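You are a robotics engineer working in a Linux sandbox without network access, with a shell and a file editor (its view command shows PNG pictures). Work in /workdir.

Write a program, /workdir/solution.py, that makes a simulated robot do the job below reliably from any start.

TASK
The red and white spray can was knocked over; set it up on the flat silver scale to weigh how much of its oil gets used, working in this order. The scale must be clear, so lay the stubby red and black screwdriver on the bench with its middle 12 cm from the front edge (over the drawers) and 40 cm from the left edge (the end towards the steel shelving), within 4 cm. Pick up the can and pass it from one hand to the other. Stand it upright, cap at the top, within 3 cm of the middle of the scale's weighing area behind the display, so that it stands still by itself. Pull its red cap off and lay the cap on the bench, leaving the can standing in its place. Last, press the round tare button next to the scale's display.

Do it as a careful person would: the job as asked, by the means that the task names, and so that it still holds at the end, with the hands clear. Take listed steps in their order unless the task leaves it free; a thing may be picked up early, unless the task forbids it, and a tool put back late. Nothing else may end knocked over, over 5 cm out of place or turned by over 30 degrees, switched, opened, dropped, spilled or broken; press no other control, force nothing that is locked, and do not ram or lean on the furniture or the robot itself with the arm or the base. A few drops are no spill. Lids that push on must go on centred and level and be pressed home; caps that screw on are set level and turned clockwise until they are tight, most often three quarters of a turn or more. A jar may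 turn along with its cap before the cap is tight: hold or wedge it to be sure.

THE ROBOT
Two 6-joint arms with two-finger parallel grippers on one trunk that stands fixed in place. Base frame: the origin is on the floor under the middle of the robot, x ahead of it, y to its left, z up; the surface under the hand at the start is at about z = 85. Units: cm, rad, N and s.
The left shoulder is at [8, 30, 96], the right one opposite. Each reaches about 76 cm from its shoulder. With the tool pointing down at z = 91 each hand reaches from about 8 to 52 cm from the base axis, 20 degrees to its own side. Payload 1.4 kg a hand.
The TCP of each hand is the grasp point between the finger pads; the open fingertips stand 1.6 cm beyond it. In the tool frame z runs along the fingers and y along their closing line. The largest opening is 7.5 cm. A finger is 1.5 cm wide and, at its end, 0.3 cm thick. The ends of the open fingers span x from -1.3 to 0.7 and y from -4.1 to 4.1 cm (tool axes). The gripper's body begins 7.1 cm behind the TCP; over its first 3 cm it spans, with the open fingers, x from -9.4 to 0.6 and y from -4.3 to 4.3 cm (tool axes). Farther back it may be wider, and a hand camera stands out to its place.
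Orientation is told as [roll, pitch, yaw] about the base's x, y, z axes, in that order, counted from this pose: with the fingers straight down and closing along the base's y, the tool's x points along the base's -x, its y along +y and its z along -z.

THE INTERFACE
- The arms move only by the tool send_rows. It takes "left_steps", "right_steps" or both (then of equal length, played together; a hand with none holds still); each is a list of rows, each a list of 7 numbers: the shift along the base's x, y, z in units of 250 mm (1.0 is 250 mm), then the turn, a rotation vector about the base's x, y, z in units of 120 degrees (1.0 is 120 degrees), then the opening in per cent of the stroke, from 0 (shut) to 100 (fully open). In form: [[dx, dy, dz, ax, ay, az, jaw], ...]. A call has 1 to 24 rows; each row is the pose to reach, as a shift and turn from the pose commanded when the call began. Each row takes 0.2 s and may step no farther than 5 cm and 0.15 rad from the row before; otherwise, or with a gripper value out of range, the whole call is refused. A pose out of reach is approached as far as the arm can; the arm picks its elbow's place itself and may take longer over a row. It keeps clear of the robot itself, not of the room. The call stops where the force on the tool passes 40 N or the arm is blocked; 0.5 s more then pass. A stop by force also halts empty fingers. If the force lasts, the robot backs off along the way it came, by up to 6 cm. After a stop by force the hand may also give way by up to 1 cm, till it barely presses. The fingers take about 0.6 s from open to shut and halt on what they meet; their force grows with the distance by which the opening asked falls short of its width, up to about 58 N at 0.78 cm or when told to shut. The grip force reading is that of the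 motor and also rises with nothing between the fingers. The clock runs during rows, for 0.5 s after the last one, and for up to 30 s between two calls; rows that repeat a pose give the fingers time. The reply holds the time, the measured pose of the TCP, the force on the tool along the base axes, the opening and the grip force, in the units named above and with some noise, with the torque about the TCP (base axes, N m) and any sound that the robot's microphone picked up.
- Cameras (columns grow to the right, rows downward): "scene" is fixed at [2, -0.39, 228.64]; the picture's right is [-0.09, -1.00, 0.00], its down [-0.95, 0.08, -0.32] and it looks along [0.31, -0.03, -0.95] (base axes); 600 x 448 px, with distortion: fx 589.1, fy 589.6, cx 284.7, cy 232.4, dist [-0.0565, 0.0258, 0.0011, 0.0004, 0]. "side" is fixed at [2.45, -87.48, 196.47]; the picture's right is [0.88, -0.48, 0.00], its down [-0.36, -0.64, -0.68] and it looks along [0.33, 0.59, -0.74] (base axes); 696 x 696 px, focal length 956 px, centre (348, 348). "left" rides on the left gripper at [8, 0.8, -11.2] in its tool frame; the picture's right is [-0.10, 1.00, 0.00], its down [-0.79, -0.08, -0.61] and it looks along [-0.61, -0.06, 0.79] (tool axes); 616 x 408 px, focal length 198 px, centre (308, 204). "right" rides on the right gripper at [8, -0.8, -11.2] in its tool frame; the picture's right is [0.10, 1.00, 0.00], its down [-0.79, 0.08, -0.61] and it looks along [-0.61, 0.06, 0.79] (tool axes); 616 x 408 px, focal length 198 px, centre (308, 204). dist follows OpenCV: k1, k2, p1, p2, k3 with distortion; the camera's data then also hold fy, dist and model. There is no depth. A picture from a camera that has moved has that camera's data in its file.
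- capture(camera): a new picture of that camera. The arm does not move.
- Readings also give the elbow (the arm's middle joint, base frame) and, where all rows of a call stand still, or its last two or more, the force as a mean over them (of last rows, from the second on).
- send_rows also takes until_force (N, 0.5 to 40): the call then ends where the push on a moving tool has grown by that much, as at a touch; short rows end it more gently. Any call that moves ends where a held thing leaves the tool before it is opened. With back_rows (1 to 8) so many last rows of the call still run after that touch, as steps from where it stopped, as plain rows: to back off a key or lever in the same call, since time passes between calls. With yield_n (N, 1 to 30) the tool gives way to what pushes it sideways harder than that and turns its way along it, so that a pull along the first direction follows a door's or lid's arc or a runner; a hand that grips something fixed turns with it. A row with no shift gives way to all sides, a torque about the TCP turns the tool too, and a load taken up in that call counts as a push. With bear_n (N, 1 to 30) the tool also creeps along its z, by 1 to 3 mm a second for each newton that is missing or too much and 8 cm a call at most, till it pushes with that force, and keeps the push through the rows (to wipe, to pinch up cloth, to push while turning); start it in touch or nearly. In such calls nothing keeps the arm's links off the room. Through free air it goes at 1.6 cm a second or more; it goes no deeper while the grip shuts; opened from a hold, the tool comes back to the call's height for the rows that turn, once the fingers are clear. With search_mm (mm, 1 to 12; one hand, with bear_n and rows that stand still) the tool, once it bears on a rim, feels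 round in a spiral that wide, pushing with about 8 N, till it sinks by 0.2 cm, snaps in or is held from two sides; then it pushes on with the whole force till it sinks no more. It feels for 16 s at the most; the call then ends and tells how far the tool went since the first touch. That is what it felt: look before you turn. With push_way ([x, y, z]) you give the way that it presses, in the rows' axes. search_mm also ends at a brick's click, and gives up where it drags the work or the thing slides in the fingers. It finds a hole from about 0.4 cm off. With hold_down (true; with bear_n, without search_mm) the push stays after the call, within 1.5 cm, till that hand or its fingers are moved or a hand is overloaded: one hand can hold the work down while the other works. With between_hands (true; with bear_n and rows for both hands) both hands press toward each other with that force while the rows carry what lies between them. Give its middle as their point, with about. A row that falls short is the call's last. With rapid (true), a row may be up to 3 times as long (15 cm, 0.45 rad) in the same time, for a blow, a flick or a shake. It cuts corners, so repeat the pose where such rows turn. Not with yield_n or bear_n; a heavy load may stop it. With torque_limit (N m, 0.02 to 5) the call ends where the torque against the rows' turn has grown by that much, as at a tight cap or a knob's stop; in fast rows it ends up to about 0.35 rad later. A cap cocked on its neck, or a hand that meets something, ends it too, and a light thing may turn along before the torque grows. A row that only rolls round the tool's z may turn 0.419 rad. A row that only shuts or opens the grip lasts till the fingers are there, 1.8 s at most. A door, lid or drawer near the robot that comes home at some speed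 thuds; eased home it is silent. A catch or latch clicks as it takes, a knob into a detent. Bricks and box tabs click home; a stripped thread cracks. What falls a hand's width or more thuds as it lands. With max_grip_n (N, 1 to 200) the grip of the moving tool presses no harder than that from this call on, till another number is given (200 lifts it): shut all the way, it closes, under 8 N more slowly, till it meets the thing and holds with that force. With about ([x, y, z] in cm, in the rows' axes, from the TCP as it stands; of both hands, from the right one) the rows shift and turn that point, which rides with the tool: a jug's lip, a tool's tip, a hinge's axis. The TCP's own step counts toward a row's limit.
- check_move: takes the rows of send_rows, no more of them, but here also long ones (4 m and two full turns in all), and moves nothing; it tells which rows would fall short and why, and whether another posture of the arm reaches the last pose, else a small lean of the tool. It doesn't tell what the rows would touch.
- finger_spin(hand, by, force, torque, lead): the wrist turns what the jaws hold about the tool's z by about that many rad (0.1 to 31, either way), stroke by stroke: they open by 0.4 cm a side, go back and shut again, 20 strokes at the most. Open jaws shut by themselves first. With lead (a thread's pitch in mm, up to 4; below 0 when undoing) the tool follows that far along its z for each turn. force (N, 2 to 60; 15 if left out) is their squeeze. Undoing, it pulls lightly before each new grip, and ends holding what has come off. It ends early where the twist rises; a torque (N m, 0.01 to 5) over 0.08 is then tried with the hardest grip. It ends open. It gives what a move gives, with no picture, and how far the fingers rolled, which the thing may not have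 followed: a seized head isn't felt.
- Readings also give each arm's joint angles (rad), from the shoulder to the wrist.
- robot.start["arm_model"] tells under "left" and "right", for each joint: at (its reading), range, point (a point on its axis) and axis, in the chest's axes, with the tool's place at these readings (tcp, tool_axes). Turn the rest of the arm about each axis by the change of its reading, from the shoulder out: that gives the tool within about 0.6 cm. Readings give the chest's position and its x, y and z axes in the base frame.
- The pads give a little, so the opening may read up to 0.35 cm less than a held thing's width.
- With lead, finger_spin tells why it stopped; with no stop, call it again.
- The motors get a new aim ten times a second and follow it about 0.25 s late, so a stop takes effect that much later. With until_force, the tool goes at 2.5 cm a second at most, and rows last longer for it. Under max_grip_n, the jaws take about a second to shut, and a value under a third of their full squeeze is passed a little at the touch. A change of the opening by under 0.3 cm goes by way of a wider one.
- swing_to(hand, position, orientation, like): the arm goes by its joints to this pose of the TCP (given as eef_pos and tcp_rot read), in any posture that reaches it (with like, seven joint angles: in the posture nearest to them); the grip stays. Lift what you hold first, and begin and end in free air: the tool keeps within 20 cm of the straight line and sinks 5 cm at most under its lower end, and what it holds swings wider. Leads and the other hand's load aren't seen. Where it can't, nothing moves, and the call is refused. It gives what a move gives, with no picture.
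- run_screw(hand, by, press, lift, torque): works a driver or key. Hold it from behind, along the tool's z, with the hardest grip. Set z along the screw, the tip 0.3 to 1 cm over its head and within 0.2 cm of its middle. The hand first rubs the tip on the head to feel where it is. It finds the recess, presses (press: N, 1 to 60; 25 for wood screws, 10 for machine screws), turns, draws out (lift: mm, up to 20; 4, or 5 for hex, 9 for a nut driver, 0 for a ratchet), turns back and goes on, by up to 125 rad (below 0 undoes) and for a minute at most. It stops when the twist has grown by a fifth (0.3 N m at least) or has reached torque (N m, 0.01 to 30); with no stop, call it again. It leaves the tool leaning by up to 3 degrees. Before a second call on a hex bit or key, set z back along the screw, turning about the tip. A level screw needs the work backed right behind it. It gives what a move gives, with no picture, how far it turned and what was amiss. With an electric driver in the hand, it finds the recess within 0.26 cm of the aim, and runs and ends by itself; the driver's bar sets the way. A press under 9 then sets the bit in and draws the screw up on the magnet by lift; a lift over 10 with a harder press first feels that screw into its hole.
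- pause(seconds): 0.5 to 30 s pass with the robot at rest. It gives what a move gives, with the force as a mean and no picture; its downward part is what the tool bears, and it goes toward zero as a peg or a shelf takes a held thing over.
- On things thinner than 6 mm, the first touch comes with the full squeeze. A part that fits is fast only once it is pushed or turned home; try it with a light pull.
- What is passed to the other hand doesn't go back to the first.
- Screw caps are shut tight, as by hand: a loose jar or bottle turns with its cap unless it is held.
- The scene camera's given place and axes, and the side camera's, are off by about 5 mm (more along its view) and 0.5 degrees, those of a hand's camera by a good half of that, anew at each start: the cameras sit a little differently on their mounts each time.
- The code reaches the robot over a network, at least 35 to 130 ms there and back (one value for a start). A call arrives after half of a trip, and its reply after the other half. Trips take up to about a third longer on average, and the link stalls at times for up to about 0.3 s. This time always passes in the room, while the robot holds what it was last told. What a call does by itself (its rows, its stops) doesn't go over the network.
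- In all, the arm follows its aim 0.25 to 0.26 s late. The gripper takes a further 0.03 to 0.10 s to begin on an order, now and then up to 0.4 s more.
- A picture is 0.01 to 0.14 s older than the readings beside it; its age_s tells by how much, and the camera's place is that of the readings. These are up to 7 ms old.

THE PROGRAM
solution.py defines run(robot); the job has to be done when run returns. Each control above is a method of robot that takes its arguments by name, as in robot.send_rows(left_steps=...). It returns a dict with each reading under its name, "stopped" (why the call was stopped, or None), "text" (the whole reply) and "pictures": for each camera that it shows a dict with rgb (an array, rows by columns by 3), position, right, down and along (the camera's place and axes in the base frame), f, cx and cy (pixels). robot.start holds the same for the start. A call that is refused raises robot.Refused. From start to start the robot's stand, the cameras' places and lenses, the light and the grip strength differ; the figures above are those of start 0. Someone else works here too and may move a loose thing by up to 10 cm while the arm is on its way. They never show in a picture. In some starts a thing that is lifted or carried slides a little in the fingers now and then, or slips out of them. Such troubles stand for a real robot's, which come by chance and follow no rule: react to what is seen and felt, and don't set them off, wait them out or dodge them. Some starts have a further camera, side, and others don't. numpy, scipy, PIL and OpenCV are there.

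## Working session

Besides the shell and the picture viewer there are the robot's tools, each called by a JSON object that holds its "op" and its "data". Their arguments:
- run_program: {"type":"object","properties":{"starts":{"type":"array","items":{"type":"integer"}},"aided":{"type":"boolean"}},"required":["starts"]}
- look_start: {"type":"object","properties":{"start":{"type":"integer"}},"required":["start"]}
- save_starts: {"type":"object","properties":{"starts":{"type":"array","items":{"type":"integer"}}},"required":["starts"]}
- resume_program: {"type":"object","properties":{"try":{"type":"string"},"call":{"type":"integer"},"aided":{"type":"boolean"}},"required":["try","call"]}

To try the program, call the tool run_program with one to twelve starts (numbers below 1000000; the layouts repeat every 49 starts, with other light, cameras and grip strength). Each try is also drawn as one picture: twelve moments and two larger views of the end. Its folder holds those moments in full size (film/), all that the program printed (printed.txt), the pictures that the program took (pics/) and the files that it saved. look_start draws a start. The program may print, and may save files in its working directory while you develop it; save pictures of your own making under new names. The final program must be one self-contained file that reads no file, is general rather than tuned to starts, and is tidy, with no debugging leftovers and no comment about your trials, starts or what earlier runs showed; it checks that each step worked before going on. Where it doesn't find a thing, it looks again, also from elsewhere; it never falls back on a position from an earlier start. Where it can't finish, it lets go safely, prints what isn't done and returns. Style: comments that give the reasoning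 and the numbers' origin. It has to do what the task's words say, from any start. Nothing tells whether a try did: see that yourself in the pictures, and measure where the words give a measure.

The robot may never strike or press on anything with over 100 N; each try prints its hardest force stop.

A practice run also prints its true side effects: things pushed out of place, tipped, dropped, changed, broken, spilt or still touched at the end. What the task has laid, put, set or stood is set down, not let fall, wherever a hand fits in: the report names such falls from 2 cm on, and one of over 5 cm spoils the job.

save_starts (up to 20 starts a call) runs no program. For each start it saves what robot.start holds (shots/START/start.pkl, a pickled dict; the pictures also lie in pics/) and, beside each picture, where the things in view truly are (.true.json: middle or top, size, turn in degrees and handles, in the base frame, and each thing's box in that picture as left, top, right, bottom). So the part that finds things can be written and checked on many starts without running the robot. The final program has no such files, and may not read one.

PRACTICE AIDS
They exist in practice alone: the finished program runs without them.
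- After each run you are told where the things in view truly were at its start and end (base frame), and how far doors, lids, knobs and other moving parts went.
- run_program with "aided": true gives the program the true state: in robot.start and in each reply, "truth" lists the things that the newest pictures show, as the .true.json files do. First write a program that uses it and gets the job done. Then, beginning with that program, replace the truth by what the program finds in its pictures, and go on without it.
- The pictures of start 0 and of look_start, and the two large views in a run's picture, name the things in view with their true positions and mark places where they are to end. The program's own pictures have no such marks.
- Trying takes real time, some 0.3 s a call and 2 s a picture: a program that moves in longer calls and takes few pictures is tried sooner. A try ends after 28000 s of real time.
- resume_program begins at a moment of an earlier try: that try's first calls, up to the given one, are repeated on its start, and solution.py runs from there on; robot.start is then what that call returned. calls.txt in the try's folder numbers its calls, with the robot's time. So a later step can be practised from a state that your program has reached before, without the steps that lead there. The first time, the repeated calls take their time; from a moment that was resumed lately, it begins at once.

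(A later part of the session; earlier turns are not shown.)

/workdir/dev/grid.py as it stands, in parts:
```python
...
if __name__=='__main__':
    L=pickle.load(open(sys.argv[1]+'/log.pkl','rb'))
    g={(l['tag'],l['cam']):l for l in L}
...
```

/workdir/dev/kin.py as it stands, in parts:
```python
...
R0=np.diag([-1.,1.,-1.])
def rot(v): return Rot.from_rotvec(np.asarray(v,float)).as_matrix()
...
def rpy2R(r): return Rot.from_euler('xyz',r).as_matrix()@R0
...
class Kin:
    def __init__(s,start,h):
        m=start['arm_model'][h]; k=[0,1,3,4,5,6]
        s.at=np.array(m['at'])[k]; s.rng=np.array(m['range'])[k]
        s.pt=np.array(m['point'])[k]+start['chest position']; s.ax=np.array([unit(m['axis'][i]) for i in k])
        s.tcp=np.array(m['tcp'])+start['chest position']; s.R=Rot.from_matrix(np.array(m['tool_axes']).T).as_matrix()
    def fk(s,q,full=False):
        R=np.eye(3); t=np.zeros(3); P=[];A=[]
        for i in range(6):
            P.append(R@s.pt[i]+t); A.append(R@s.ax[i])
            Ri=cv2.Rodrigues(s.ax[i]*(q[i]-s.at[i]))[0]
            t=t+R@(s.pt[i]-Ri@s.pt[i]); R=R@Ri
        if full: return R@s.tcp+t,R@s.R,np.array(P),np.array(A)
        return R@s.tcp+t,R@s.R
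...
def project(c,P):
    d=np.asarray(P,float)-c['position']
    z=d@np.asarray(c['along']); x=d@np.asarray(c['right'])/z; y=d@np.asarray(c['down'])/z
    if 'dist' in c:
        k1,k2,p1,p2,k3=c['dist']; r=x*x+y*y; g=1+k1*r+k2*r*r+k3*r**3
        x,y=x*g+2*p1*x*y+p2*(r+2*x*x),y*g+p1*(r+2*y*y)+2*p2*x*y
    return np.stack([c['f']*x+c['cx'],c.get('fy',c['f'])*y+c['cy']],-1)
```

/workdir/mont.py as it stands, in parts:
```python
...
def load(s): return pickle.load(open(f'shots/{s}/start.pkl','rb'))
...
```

{"op": "run_program", "data": {"starts": [0,4,7], "aided": true}}

```text
start 0: the program ran to its end; ended at 57 s after 48 calls; force stops 0; side effects: none; picture: runs/005_start0/film.png
truly, at the start (base frame, cm): stubby screwdriver middle [57.8, 0.0, 88.4], turned -90.0 degrees; loading bench top [63.5, -2.5, 85.0], turned -90.0 degrees; penetrating oil can middle [59.4, -32.6, 88.3], turned -150.0 degrees; parts scale pan top [59.8, 0.0, 86.8], turned -90.0 degrees; parts scale tare button middle [49.4, -5.5, 86.9], slid to -0.0 (shut 0.0, open 0.2); oilstone middle [46.2, -33.2, 86.2], turned -1.0 degrees; sponge middle [55.0, 40.0, 86.6]; tool drawer middle [50.1, 26.0, 72.1], slid to 0.0 (shut 0.0, open 38.0); clamp drawer middle [50.1, -31.0, 72.1], slid to 0.0 (shut 0.0, open 38.0); tape measure middle [54.0, -15.0, 88.3], turned -90.0 degrees; chuck lever middle [63.9, 15.1, 89.6], turned to 90.3 degrees (shut 0.0, open 100.0); aluminium offcut middle [66.0, 48.9, 85.8], turned -90.0 degrees; left chuck jaw middle [71.8, 24.8, 91.1], slid to 0.79 (shut 0.0, open 1.0); aluminium offcut middle [64.2, 52.0, 86.1], turned -90.0 degrees; scrap tin middle [66.0, 51.0, 88.0], turned -90.0 degrees; lid middle [62.9, -38.9, 88.3], turned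 -150.0 degrees
truly, at the end (base frame, cm): stubby screwdriver middle [57.8, 0.0, 88.4], turned -90.0 degrees; loading bench top [63.5, -2.5, 85.0], turned -90.0 degrees; penetrating oil can middle [59.4, -32.6, 88.3], turned -150.0 degrees; parts scale pan top [59.8, 0.0, 86.8], turned -90.0 degrees; parts scale tare button middle [49.4, -5.5, 86.9], slid to -0.0 (shut 0.0, open 0.2); oilstone middle [46.2, -33.2, 86.2], turned -1.0 degrees; sponge middle [55.0, 40.0, 86.6]; lid middle [62.9, -38.9, 88.3], turned -150.0 degrees; ink pad middle [62.5, -51.0, 85.6], turned -93.0 degrees; clamp drawer middle [50.1, -31.0, 72.1], slid to 0.0 (shut 0.0, open 38.0); aluminium offcut middle [64.2, 52.0, 86.1], turned -90.0 degrees; inspection stamp middle [66.0, -41.5, 88.5], turned -148.0 degrees
truly, parts that move: parts scale tare button slides from 0 (shut) to 2 (open) mm: -0 at the start, -0 to -0 on the way, -0 at the end; tool drawer slides from 0 (shut) to 380 (open) mm: 0 at the start, 0 to 0 on the way, 0 at the end; clamp drawer slides from 0 (shut) to 380 (open) mm: 0 at the start, 0 to 0 on the way, 0 at the end; chuck lever turns from 0 (shut) to 100 (open) degrees: 90.3 at the start, 90.3 to 90.3 on the way, 90.3 at the end; left chuck jaw slides from 0 (shut) to 10 (open) mm: 7.9 at the start, 7.9 to 7.9 on the way, 7.9 at the end; right chuck jaw slides from 0 (shut) to 10 (open) mm: 7.9 at the start, 7.9 to 7.9 on the way, 7.9 at the end; rear chuck jaw slides from 0 (shut) to 10 (open) mm: 7.9 at the start, 7.9 to 7.9 on the way, 7.9 at the end

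start 4: the program ran to its end; ended at 60 s after 48 calls; force stops 0; side effects: none; picture: runs/005_start4/film.png
truly, at the start (base frame, cm): stubby screwdriver middle [57.8, -5.0, 88.4], turned -90.0 degrees; loading bench top [63.5, -7.5, 85.0], turned -90.0 degrees; penetrating oil can middle [59.4, -37.6, 88.3], turned -150.0 degrees; parts scale pan top [59.8, -5.0, 86.8], turned -90.0 degrees; parts scale tare button middle [49.4, -10.5, 86.9], slid to -0.0 (shut 0.0, open 0.2); oilstone middle [46.2, -38.2, 86.2], turned -1.0 degrees; sponge middle [55.0, 35.0, 86.6]; tape measure middle [54.0, -20.0, 88.3], turned -90.0 degrees; clamp drawer middle [50.1, -36.0, 72.1], slid to 0.0 (shut 0.0, open 38.0); tool drawer middle [50.1, 21.0, 72.1], slid to 0.0 (shut 0.0, open 38.0); job card middle [65.5, -31.0, 85.1], turned -86.0 degrees; lid middle [62.9, -43.9, 88.3], turned -150.0 degrees; aluminium offcut middle [66.0, 43.9, 85.8], turned -90.0 degrees; inspection stamp middle [66.0, -46.5, 88.5], turned -148.0 degrees; scrap tin middle [66.0, 46.0, 88.0], turned -90.0 degrees; chuck lever middle [63.9, 10.1, 89.6], turned to 90.3 degrees (shut 0.0, open 100.0)
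truly, at the end (base frame, cm): stubby screwdriver middle [57.8, -5.0, 88.4], turned -90.0 degrees; loading bench top [63.5, -7.5, 85.0], turned -90.0 degrees; penetrating oil can middle [59.4, -37.6, 88.3], turned -150.0 degrees; parts scale pan top [59.8, -5.0, 86.8], turned -90.0 degrees; parts scale tare button middle [49.4, -10.5, 86.9], slid to -0.0 (shut 0.0, open 0.2); oilstone middle [46.2, -38.2, 86.2], turned -1.0 degrees; sponge middle [55.0, 35.0, 86.6]; tape measure middle [54.0, -20.0, 88.3], turned -90.0 degrees; lid middle [62.9, -43.9, 88.3], turned -150.0 degrees; clamp drawer middle [50.1, -36.0, 72.1], slid to 0.0 (shut 0.0, open 38.0); ink pad middle [62.5, -56.0, 85.6], turned -93.0 degrees; scrap tin middle [66.0, 46.0, 88.0], turned -90.0 degrees; inspection stamp middle [66.0, -46.5, 88.5], turned -148.0 degrees
truly, parts that move: parts scale tare button slides from 0 (shut) to 2 (open) mm: -0 at the start, -0 to -0 on the way, -0 at the end; clamp drawer slides from 0 (shut) to 380 (open) mm: 0 at the start, 0 to 0 on the way, 0 at the end; tool drawer slides from 0 (shut) to 380 (open) mm: 0 at the start, 0 to 0 on the way, 0 at the end; chuck lever turns from 0 (shut) to 100 (open) degrees: 90.3 at the start, 90.3 to 90.3 on the way, 90.3 at the end; left chuck jaw slides from 0 (shut) to 10 (open) mm: 7.9 at the start, 7.9 to 7.9 on the way, 7.9 at the end; right chuck jaw slides from 0 (shut) to 10 (open) mm: 7.9 at the start, 7.9 to 7.9 on the way, 7.9 at the end; rear chuck jaw slides from 0 (shut) to 10 (open) mm: 7.9 at the start, 7.9 to 7.9 on the way, 7.9 at the end

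start 7: the program ran to its end; ended at 62 s after 48 calls; force stops 0; side effects: none; picture: runs/005_start7/film.png
truly, at the start (base frame, cm): stubby screwdriver middle [57.8, -10.0, 88.4], turned -90.0 degrees; loading bench top [63.5, -12.5, 85.0], turned -90.0 degrees; penetrating oil can middle [59.4, -42.6, 88.3], turned -150.0 degrees; parts scale pan top [59.8, -10.0, 86.8], turned -90.0 degrees; parts scale tare button middle [49.4, -15.5, 86.9], slid to -0.0 (shut 0.0, open 0.2); oilstone middle [46.2, -43.2, 86.2], turned -1.0 degrees; tape measure middle [54.0, -25.0, 88.3], turned -90.0 degrees; sponge middle [55.0, 30.0, 86.6]; clamp drawer middle [50.1, -41.0, 72.1], slid to 0.0 (shut 0.0, open 38.0); tool drawer middle [50.1, 16.0, 72.1], slid to 0.0 (shut 0.0, open 38.0); job card middle [65.5, -36.0, 85.1], turned -86.0 degrees; parts scale middle [58.0, -10.0, 85.9], turned -90.0 degrees; aluminium offcut middle [64.2, 42.0, 86.1], turned -90.0 degrees; scrap tin middle [66.0, 41.0, 88.0], turned -90.0 degrees; lid middle [62.9, -48.9, 88.3], turned -150.0 degrees; aluminium offcut middle [67.8, 42.1, 85.9], turned -90.0 degrees
truly, at the end (base frame, cm): stubby screwdriver middle [57.8, -10.0, 88.4], turned -90.0 degrees; loading bench top [63.5, -12.5, 85.0], turned -90.0 degrees; penetrating oil can middle [59.4, -42.6, 88.3], turned -150.0 degrees; parts scale pan top [59.8, -10.0, 86.8], turned -90.0 degrees; parts scale tare button middle [49.4, -15.5, 86.9], slid to -0.0 (shut 0.0, open 0.2); oilstone middle [46.2, -43.2, 86.2], turned -1.0 degrees; sponge middle [55.0, 30.0, 86.6]; tape measure middle [54.0, -25.0, 88.3], turned -90.0 degrees; clamp drawer middle [50.1, -41.0, 72.1], slid to 0.0 (shut 0.0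, open 38.0); lid middle [62.9, -48.9, 88.3], turned -150.0 degrees; aluminium offcut middle [64.2, 42.0, 86.1], turned -90.0 degrees; scrap tin middle [66.0, 41.0, 88.0], turned -90.0 degrees
truly, parts that move: parts scale tare button slides from 0 (shut) to 2 (open) mm: -0 at the start, -0 to -0 on the way, -0 at the end; clamp drawer slides from 0 (shut) to 380 (open) mm: 0 at the start, 0 to 0 on the way, 0 at the end; tool drawer slides from 0 (shut) to 380 (open) mm: 0 at the start, 0 to 0 on the way, 0 at the end; chuck lever turns from 0 (shut) to 100 (open) degrees: 90.3 at the start, 90.3 to 90.3 on the way, 90.3 at the end; left chuck jaw slides from 0 (shut) to 10 (open) mm: 7.9 at the start, 7.9 to 7.9 on the way, 7.9 at the end; right chuck jaw slides from 0 (shut) to 10 (open) mm: 7.9 at the start, 7.9 to 7.9 on the way, 7.9 at the end; rear chuck jaw slides from 0 (shut) to 10 (open) mm: 7.9 at the start, 7.9 to 7.9 on the way, 7.9 at the end
```

```bash
cd /workdir; cat > dev/show.py <<'E'
import sys; sys.path.insert(0,'dev')
from kin import *
L=pickle.load(open(sys.argv[1]+'/log.pkl','rb'))
g={l['tag']:l for l in L}
ims=[]
for t in sys.argv[2:]:
    c=g[t]['pic']; im=c['rgb'].copy()
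    P=np.array([[47,-8.5,86.8],[69,-8.5,86.8],[69,8.5,86.8],[47,8.5,86.8],[49.4,-5.5,87],[33,60,85],[33,50,85],[43,60,85]])
    for p,u in zip(P,project(c,P)):
        if (p-c['position'])@c['along']>0: cv2.circle(im,tuple(np.round(u).astype(int).tolist()),2,(255,255,0),-1)
    cv2.putText(im,t,(5,20),0,0.7,(255,255,0),2); ims.append(im)
cv2.imwrite('v/a.png',np.vstack([np.hstack(ims[i:i+3]) for i in range(0,len(ims),3)])[:,:,::-1])
E
python3 dev/show.py runs/005_start0 L0 L1 L2 L4 L5 L7 L10 L11 R2 R4 R6 R7
```

```text
(no output)
```

View /workdir/v/a.png

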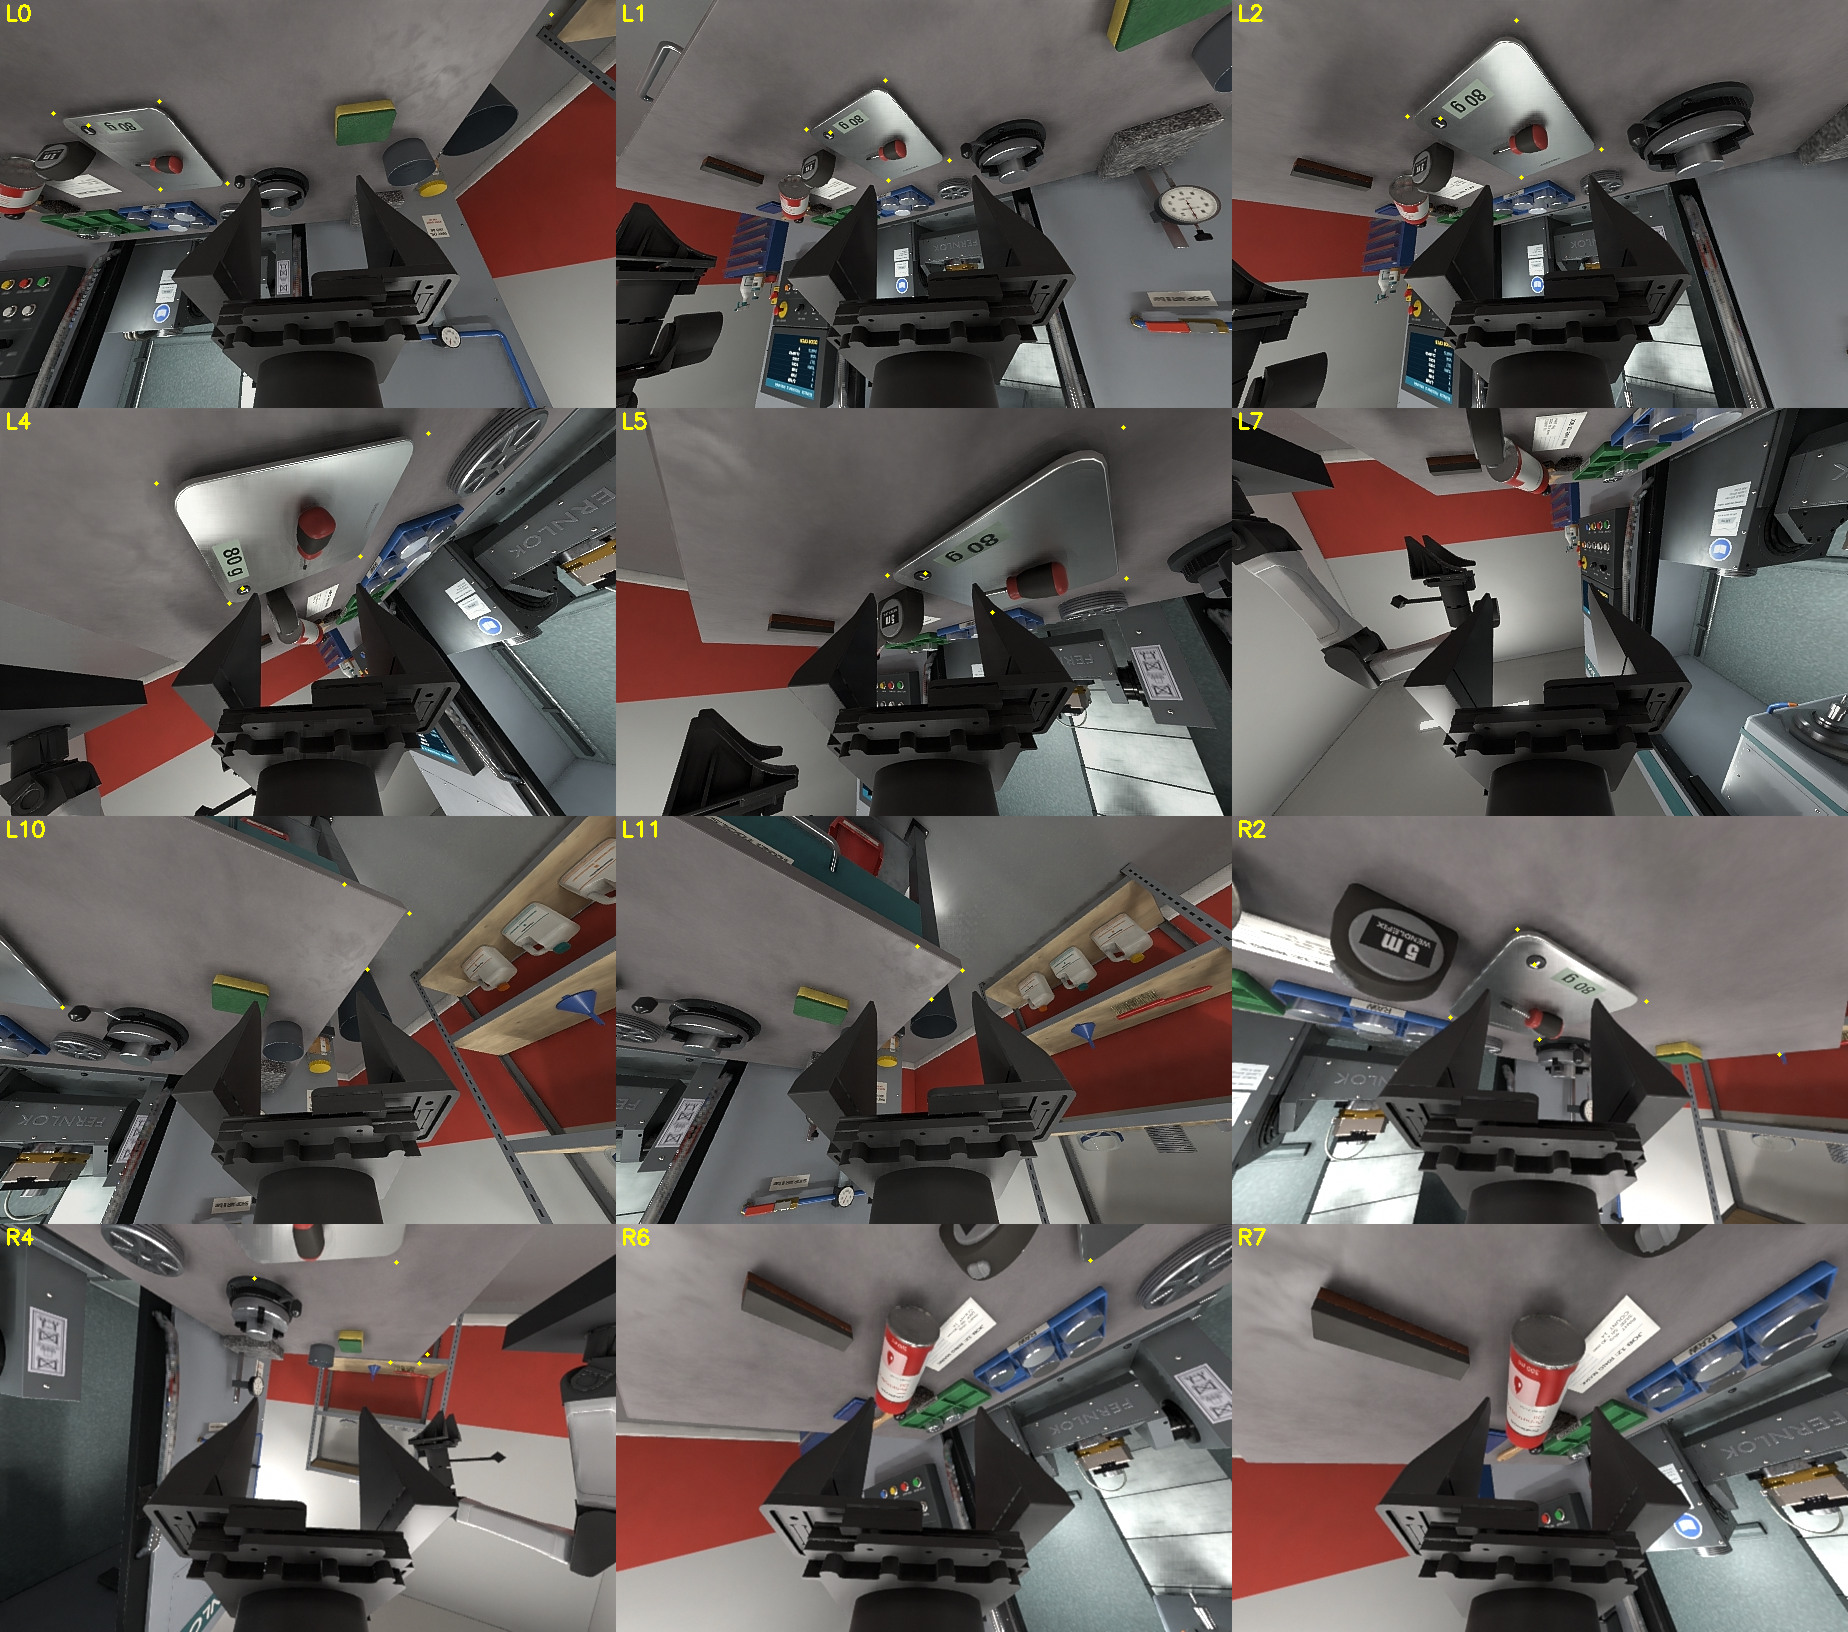

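```bash
cd /workdir; cat > dev/rect.py <<'E'
import sys; sys.path.insert(0,'dev')
from kin import *
import json
def rect(c,x0,x1,y0,y1,z,S):
    X,Y=np.meshgrid(np.arange(x1*S,x0*S,-1)/S,np.arange(y1*S,y0*S,-1)/S,indexing='ij')
    m=project(c,np.stack([X,Y,0*X+z],-1)).astype(np.float32)
    return cv2.remap(c['rgb'],m[...,0]-.5,m[...,1]-.5,cv2.INTER_CUBIC)
def off(s):
    T={t['name']:t for t in json.load(open(f'shots/{s}/pics/000_scene.true.json'))['things']}
    return np.array(T['parts scale pan']['top'])-[59.8,0,86.8]
if __name__=='__main__':
    S=25; ims=[]; sh=[]
    for s in range(40):
        c=dict(pickle.load(open(f'shots/{s}/start.pkl','rb'))['pictures']['scene']); c['position']=c['position']-off(s)
        ims.append(rect(c,44,72,-12,12,86.8,S))
    def g(i):
        a=cv2.cvtColor(i,cv2.COLOR_RGB2GRAY).astype(np.float32); return cv2.GaussianBlur(a,(0,0),3)-cv2.GaussianBlur(a,(0,0),12)
    ref=g(ims[4])[50:-50,50:-50]
    for i in ims:
        r=cv2.matchTemplate(g(i),ref,cv2.TM_CCORR_NORMED); l=cv2.minMaxLoc(r)[3]; sh.append(np.array(l)-50)
    sh=np.array(sh,float); sh-=sh.mean(0); print('sd cm',sh.std(0)/S,np.abs(sh).max(0)/S)
    m=np.mean([cv2.warpAffine(i,np.array([[1,0,-d[0]],[0,1,-d[1]]]),i.shape[1::-1],borderMode=cv2.BORDER_REPLICATE) for i,d in zip(ims,sh)],0).astype(np.uint8)
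    L={l['tag']:l for l in pickle.load(open('runs/005_start0/log.pkl','rb'))}
    out=[m,rect(L['L3']['pic'],44,72,-12,12,86.8,S)]
    L={l['tag']:l for l in pickle.load(open('runs/005_start4/log.pkl','rb'))}
    out.append(rect(L['L3']['pic']|{'position':L['L3']['pic']['position']-off(4)},44,72,-12,12,86.8,S))
    for o in out:
        o[::S,::S]=255,255,0; o[1::S,::S]=255,255,0
    cv2.imwrite('v/a.png',np.hstack(out)[:,:,::-1])
E
python3 dev/rect.py
```

```text
sd cm [0.67301114 0.70886952] [1.816 1.688]
```

View /workdir/v/a.png

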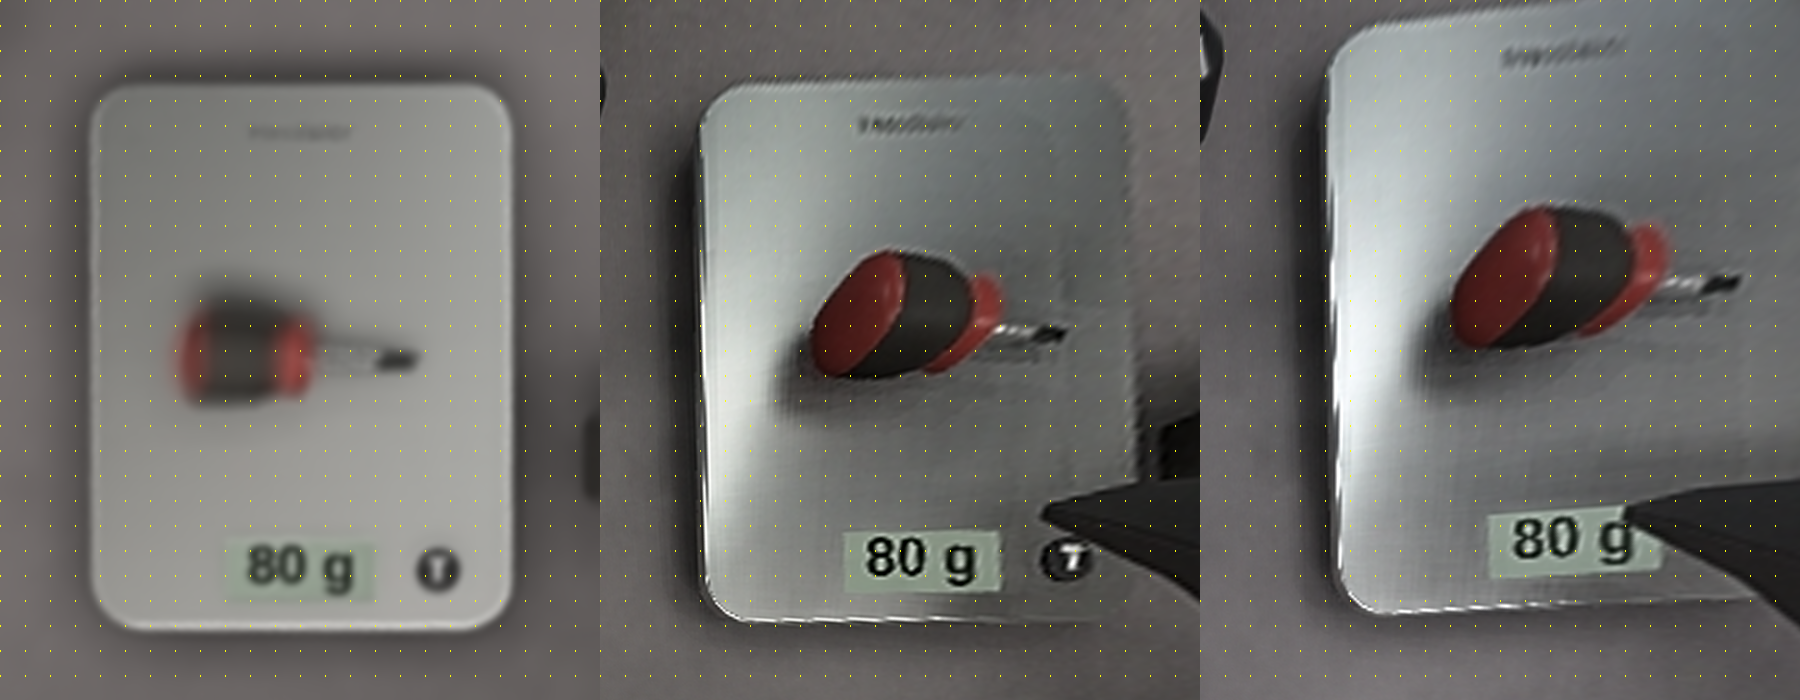

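```bash
cd /workdir; cat > dev/calib.py <<'E'
import sys; sys.path.insert(0,'dev')
from kin import *
from rect import off
from scipy.optimize import least_squares
from scipy.ndimage import map_coordinates
def camR(c): return Rot.from_matrix(np.array([c['right'],c['down'],c['along']]).T).as_matrix()
def manhattan(c):
    g=cv2.cvtColor(c['rgb'],cv2.COLOR_RGB2GRAY)
    g=(255*(g/255.)**0.7).astype(np.uint8)
    s=cv2.createLineSegmentDetector().detect(g)[0].reshape(-1,4)+.5
    ln=np.hypot(s[:,0]-s[:,2],s[:,1]-s[:,3]); m=(s[:,:2]+s[:,2:])/2
    k=(ln>14)&~((abs(m[:,0]-308)<155)&(m[:,1]>170)); s=s[k]; ln=ln[k]
    R=camR(c)
    ray=lambda u: np.c_[(u[:,0]-c['cx'])/c['f'],(u[:,1]-c['cy'])/c['f'],np.ones(len(u))]
    a,b=ray(s[:,:2]),ray(s[:,2:]); mid=(a+b)/2
    def res(w):
        V=(rot(w)@R)  # rows: world axes in cam frame
        l=np.cross(mid[:,None],V[None]); l/=np.linalg.norm(l[...,:2],axis=-1,keepdims=True)
        r=np.einsum('nij,nj->ni',l,a)*c['f']
        return r[np.arange(len(r)),np.abs(r).argmin(1)]
    rng=np.random.default_rng(0); W=rng.normal(0,.04,(400,3))
    sc=[(ln*np.exp(-.5*(res(w)/(ln/2*.015+.2))**2)).sum() for w in W]
    w=W[np.argmax(sc)]
    for fs in (.8,.3):
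        w=least_squares(lambda w:res(w),w,loss='arctan',f_scale=fs).x
    return w
def scale_outline():
    P=[];N=[]
    for t in np.linspace(-1,1,16):
        for s in(-1,1):
            P+=[[9*t,8.45*s,-.05],[10.95*s,6.5*t,-.05]]; N+=[[0,s,0],[s,0,0]]
    for t in np.linspace(-1,1,10):
        for s in(-1,1): P+=[[-8.6+1.2*s,2.8*t,0]]; N+=[[s,0,0]]
    for t in np.linspace(-1,1,5):
        for s in(-1,1): P+=[[-8.6+t,3*s,0]]; N+=[[0,s,0]]
    for a in np.arange(12)*np.pi/6:
        n=np.array([np.cos(a),np.sin(a),0]); P+=[n*.9+[-8.6,-5.5,.15]]; N+=[n]
    return np.array(P,float),np.array(N,float)
def fitpos(c,R,o):
    P,N=scale_outline(); P=P+o
    lab=cv2.GaussianBlur(cv2.cvtColor(c['rgb'].astype(np.float32)/255,cv2.COLOR_RGB2Lab)*[1,2,2],(0,0),.7).astype(np.float32)
    cc=dict(c,right=R[:,0],down=R[:,1],along=R[:,2])
    gx=cv2.Sobel(lab,cv2.CV_32F,1,0)/8; gy=cv2.Sobel(lab,cv2.CV_32F,0,1)/8
    u=project(cc,P); t=project(cc,P+.01*np.cross(N,[0,0,1]))-u; n=t[:,::-1]*[1,-1]; n/=np.linalg.norm(n,axis=1,keepdims=True)
    best=np.zeros(3)
    for r,st in((2.4,.15),(.2,.03)):
        g=np.arange(-r,r+.001,st); D=np.stack(np.meshgrid(g,g,g),-1).reshape(-1,3)+best
        S=[]
        for d in np.array_split(D,8):
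            u=(project(cc,P[None]-d[:,None])-.5).astype(np.float32)
            e=cv2.remap(gx,u[...,0],u[...,1],1)*n[:,:1]+cv2.remap(gy,u[...,0],u[...,1],1)*n[:,1:]
            e=np.linalg.norm(e,axis=-1); S.append((e/(e+4)).mean(1))
        S=np.concatenate(S); best=D[S.argmax()]
    return best,S.max()
if __name__=='__main__':
  np.set_printoptions(precision=2,suppress=True,linewidth=200); out=[]
  for s in (0,4,7):
    print('start',s)
    for l in pickle.load(open(f'runs/005_start{s}/log.pkl','rb')):
        h=l['cam']
        if h not in('left','right'): continue
        c=l['pic']; w=manhattan(c); Rt=rpy2R(l['last'][h+'_tcp_rot']); p=np.array(l['last'][h+'_eef_pos'])
        msg=''; e=None
        if l['tag'] in 'L0 L1 L2 L3 L4 L5 L9 R0 R1 R2 R3 R8'.split():
            d,sc=fitpos(c,rot(w)@camR(c),off(s)+[58,0,86.8])
            e=c['position']+d+rot(w)@(p-c['position'])-p
            msg=f'cam {d} tcp {e} {sc:.2f}'
        out.append((s,h,l['last'][h+'_joint angles'],w,e))
        print(l['tag'],'tool',np.degrees(Rt.T@w).round(1),msg)
  pickle.dump(out,open('dev/calib.pkl','wb'))
E
python3 dev/calib.py
```

```text
start 0
L0 tool [-0.8 -0.1  0.9] cam [-0.38  0.04  0.04] tcp [-0.38  0.06  0.04] 0.62
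L1 tool [-1.1  0.1  0.9] cam [-0.41  0.28  0.13] tcp [-0.38  0.37  0.09] 0.63
L2 tool [-0.7  0.3  1.1] cam [-0.29  0.4   0.04] tcp [-0.32  0.4  -0.03] 0.61
L3 tool [-0.8  0.7  0.9] cam [-0.29  0.31  0.19] tcp [-0.23  0.43  0.05] 0.61
L4 tool [-0.7  0.9  0.9] cam [-0.26  0.13  0.22] tcp [-0.18  0.22  0.03] 0.63
L5 tool [-0.2  1.8  0.4] cam [-0.05  0.34  0.52] tcp [-0.17  0.43  0.1 ] 0.50
L6 tool [-0.7  0.8  1. ] 
L7 tool [-0.5  0.8  0.8] 
L8 tool [-0.9  0.8  0.8] 
L9 tool [-0.5  0.7  1.1] cam [-0.29  0.31  0.64] tcp [-0.38  0.3   0.47] 0.64
L10 tool [-0.3 -0.1  0.9] 
L11 tool [-0.2 -0.1  0.8] 
R0 tool [-1.4 -0.7 -1.9] cam [ 0.55 -0.41 -0.2 ] tcp [ 0.35  0.09 -0.05] 0.63
R1 tool [-1.7 -0.6 -2.3] cam [ 0.7  -0.68 -0.2 ] tcp [ 0.37 -0.1  -0.06] 0.61
R2 tool [-1.2 -0.5 -1.8] cam [ 0.61 -0.47 -0.29] tcp [ 0.38 -0.04 -0.17] 0.55
R3 tool [-0.7 -1.3 -1.9] cam [ 0.67  0.01 -0.26] tcp [ 0.28  0.3  -0.17] 0.61
R4 tool [-0.6 -1.4 -2.3] 
R5 tool [-0.8 -1.1 -2.5] 
R6 tool [-1.6  1.5 -2. ] 
R7 tool [-0.6  1.8 -1.8] 
R8 tool [-1.2 -0.7 -1.6] cam [ 0.52 -0.32 -0.26] tcp [ 0.37  0.12 -0.1 ] 0.62
R9 tool [-2.6 -0.7 -1.6] 
start 4
L0 tool [0.1 3.1 3.4] cam [0.49 0.58 0.34] tcp [ 0.05  0.12 -0.31] 0.63
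L1 tool [-0.9  1.6  3.8] cam [ 0.25  0.46 -0.89] tcp [-0.07  0.24 -1.28] 0.61
L2 tool [-1.4  1.7  3.7] cam [-0.17  1.09  0.04] tcp [-0.43  0.98 -0.4 ] 0.56
L3 tool [2.  2.7 3.2] cam [0.85 0.67 0.19] tcp [ 0.2   0.84 -0.64] 0.55
L4 tool [2.2 2.3 2.6] cam [0.7  0.52 0.07] tcp [ 0.13  0.66 -0.72] 0.62
L5 tool [-0.3  3.5  3.5] cam [0.88 1.3  0.13] tcp [ 0.35  1.22 -0.7 ] 0.57
L6 tool [1.3 2.4 1.3] 
L7 tool [1.1 1.9 0.6] 
L8 tool [0.4 2.3 0.7] 
L9 tool [-0.6  1.9  3.9] cam [ 0.31  0.43 -0.65] tcp [-0.09  0.17 -1.11] 0.60
L10 tool [0.5 3.1 3. ] 
L11 tool [0.9 3.1 2.9] 
R0 tool [ 0.2  1.9 -4.2] cam [ 0.61 -0.62  0.04] tcp [ 0.15 -0.24 -0.41] 0.66
R1 tool [ 0.3  2.  -4.4] cam [ 0.79 -0.65  0.07] tcp [ 0.33 -0.28 -0.44] 0.64
R2 tool [ 0.2  2.  -4.4] cam [ 0.94 -0.62  0.04] tcp [ 0.42 -0.26 -0.44] 0.54
R3 tool [-0.9  1.7 -4.4] cam [0.97 0.04 0.13] tcp [ 0.34 -0.02 -0.52] 0.62
R4 tool [-0.6  1.3 -3.2] 
R5 tool [-0.1  0.9 -2.7] 
R6 tool [ 1.1  1.3 -5.2] 
R7 tool [ 1.7  1.2 -4.6] 
R8 tool [ 0.2  1.9 -4.1] cam [ 0.58 -0.62  0.13] tcp [ 0.12 -0.25 -0.32] 0.65
R9 tool [-0.5  2.  -4.3] 
start 7
L0 tool [ 1.3 -0.8 -2.4] cam [ 0.19 -0.59 -0.2 ] tcp [ 0.31 -0.52 -0.  ] 0.64
L1 tool [ 0.8 -1.3 -2. ] cam [-0.17 -0.65 -0.53] tcp [ 0.01 -0.59 -0.21] 0.64
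L2 tool [ 0.2 -1.5 -1.7] cam [-0.29 -0.53 -0.53] tcp [-0.08 -0.41 -0.18] 0.60
L3 tool [-0.1 -1.  -2.1] cam [-0.47 -0.38 -0.65] tcp [-0.23 -0.43 -0.33] 0.66
L4 tool [-0.1 -1.  -1.4] cam [-0.56 -0.32 -0.32] tcp [-0.44 -0.39 -0.01] 0.65
L5 tool [ 0.5 -0.5 -1.8] cam [-0.08 -0.29 -0.35] tcp [ 0.06 -0.21 -0.23] 0.56
L6 tool [ 0.2 -0.9 -1.2] 
L7 tool [ 0.6 -0.5 -0.8] 
L8 tool [ 0.6 -0.1 -0.7] 
L9 tool [ 0.9 -1.4 -1.7] cam [-0.35 -0.8  -0.56] tcp [-0.19 -0.81 -0.22] 0.64
L10 tool [ 1.9 -1.  -2.5] 
L11 tool [ 2.  -1.3 -2.7] 
R0 tool [1.3 1.7 0. ] cam [-0.38  0.13  0.13] tcp [-0.42 -0.19 -0.26] 0.59
R1 tool [ 1.5  1.6 -0. ] cam [-0.41  0.04 -0.05] tcp [-0.37 -0.28 -0.42] 0.56
R2 tool [ 1.3  1.5 -0.3] cam [-0.23 -0.11 -0.08] tcp [-0.25 -0.37 -0.42] 0.54
R3 tool [ 0.2  2.1 -0.1] cam [-0.32 -0.2   0.04] tcp [-0.24 -0.51 -0.36] 0.61
R4 tool [0.2 1.8 0.8] 
R5 tool [0.3 1.7 1.2] 
R6 tool [ 1.3  0.2 -0.6] 
R7 tool [ 1.4  0.2 -0.5] 
R8 tool [1.3 1.6 0.1] cam [-0.41  0.07  0.04] tcp [-0.44 -0.25 -0.32] 0.59
R9 tool [ 0.5  1.2 -0.2] 
```

```bash
cd /workdir; cat > dev/calib2.py <<'E'
import sys; sys.path.insert(0,'dev')
from kin import *
from scipy.optimize import least_squares
np.set_printoptions(precision=2,suppress=True,linewidth=200)
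D=pickle.load(open('dev/calib.pkl','rb'))
st=pickle.load(open('shots/0/start.pkl','rb'))
for s in (0,4,7):
  for h in('left','right'):
    K=Kin(st,h); A=[];b=[];ty=[]
    for s_,h_,q,w,e in D:
        if (s_,h_)!=(s,h): continue
        p,R,P,Ax=K.fk(np.array(q)[[0,1,3,4,5,6]],True)
        A.append(np.c_[Ax.T,R,np.zeros((3,3))]/.3); b.append(np.degrees(w)/.3); ty+=[0]*3
        if e is not None:
            A.append(np.c_[np.radians(np.cross(Ax,p-P).T),np.zeros((3,3)),R]/.2); b.append(e/.2); ty+=[1]*3
    A.append(np.diag(1/np.array([1,1,1,2,2,3,.3,.3,.3,.15,.15,.15]))); b.append(np.zeros(12)); ty+=[2]*12
    A=np.vstack(A); b=np.concatenate(b); ty=np.array(ty)
    x=least_squares(lambda x:A@x-b,np.zeros(12),loss='soft_l1').x; r=A@x-b
    print(s,h,x[:6],x[6:],'rms deg %.2f cm %.2f'%(r[ty==0].std()*.3,r[ty==1].std()*.2))
E
python3 dev/calib2.py
python3 - <<'E'
import pickle,cv2,numpy as np
out=[]
for h in('left','right'):
    ims=np.array([pickle.load(open(f'/workdir/shots/{s}/start.pkl','rb'))['pictures'][h]['rgb'] for s in range(40)])
    a=ims.mean(0).astype(np.uint8)[150:370,130:480]; b=ims[3][150:370,130:480]
    out.append(np.hstack([cv2.resize((255*(i/255.)**.6).astype(np.uint8),None,fx=2.5,fy=2.5,interpolation=cv2.INTER_CUBIC) for i in(a,b)]))
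cv2.imwrite('/workdir/v/a.png',np.vstack(out)[:,:,::-1])
E
```

```text
0 left [ 0.05 -0.7   0.69 -0.02  0.71 -0.84] [-0.06  0.33  0.03  0.11 -0.07 -0.02] rms deg 0.35 cm 0.12
0 right [-0.57  0.12  0.29 -1.01 -1.91 -2.33] [ 0.11  0.1  -0.01 -0.02 -0.03  0.  ] rms deg 0.29 cm 0.07
4 left [-0.33  1.26 -1.07  2.62  0.2  -3.39] [ 0.5   0.26  0.01 -0.12  0.05 -0.03] rms deg 0.56 cm 0.35
4 right [ 0.02  1.25 -1.09  1.44  0.19 -4.33] [ 0.1   0.35 -0.03 -0.14  0.01  0.05] rms deg 0.21 cm 0.09
7 left [ 0.01 -0.41  1.26 -2.07 -0.52  1.92] [ 0.25  0.18  0.01  0.14 -0.13 -0.02] rms deg 0.40 cm 0.16
7 right [0.26 0.06 0.21 0.71 1.42 0.06] [ 0.07  0.35 -0.    0.08  0.02  0.02] rms deg 0.24 cm 0.07
```

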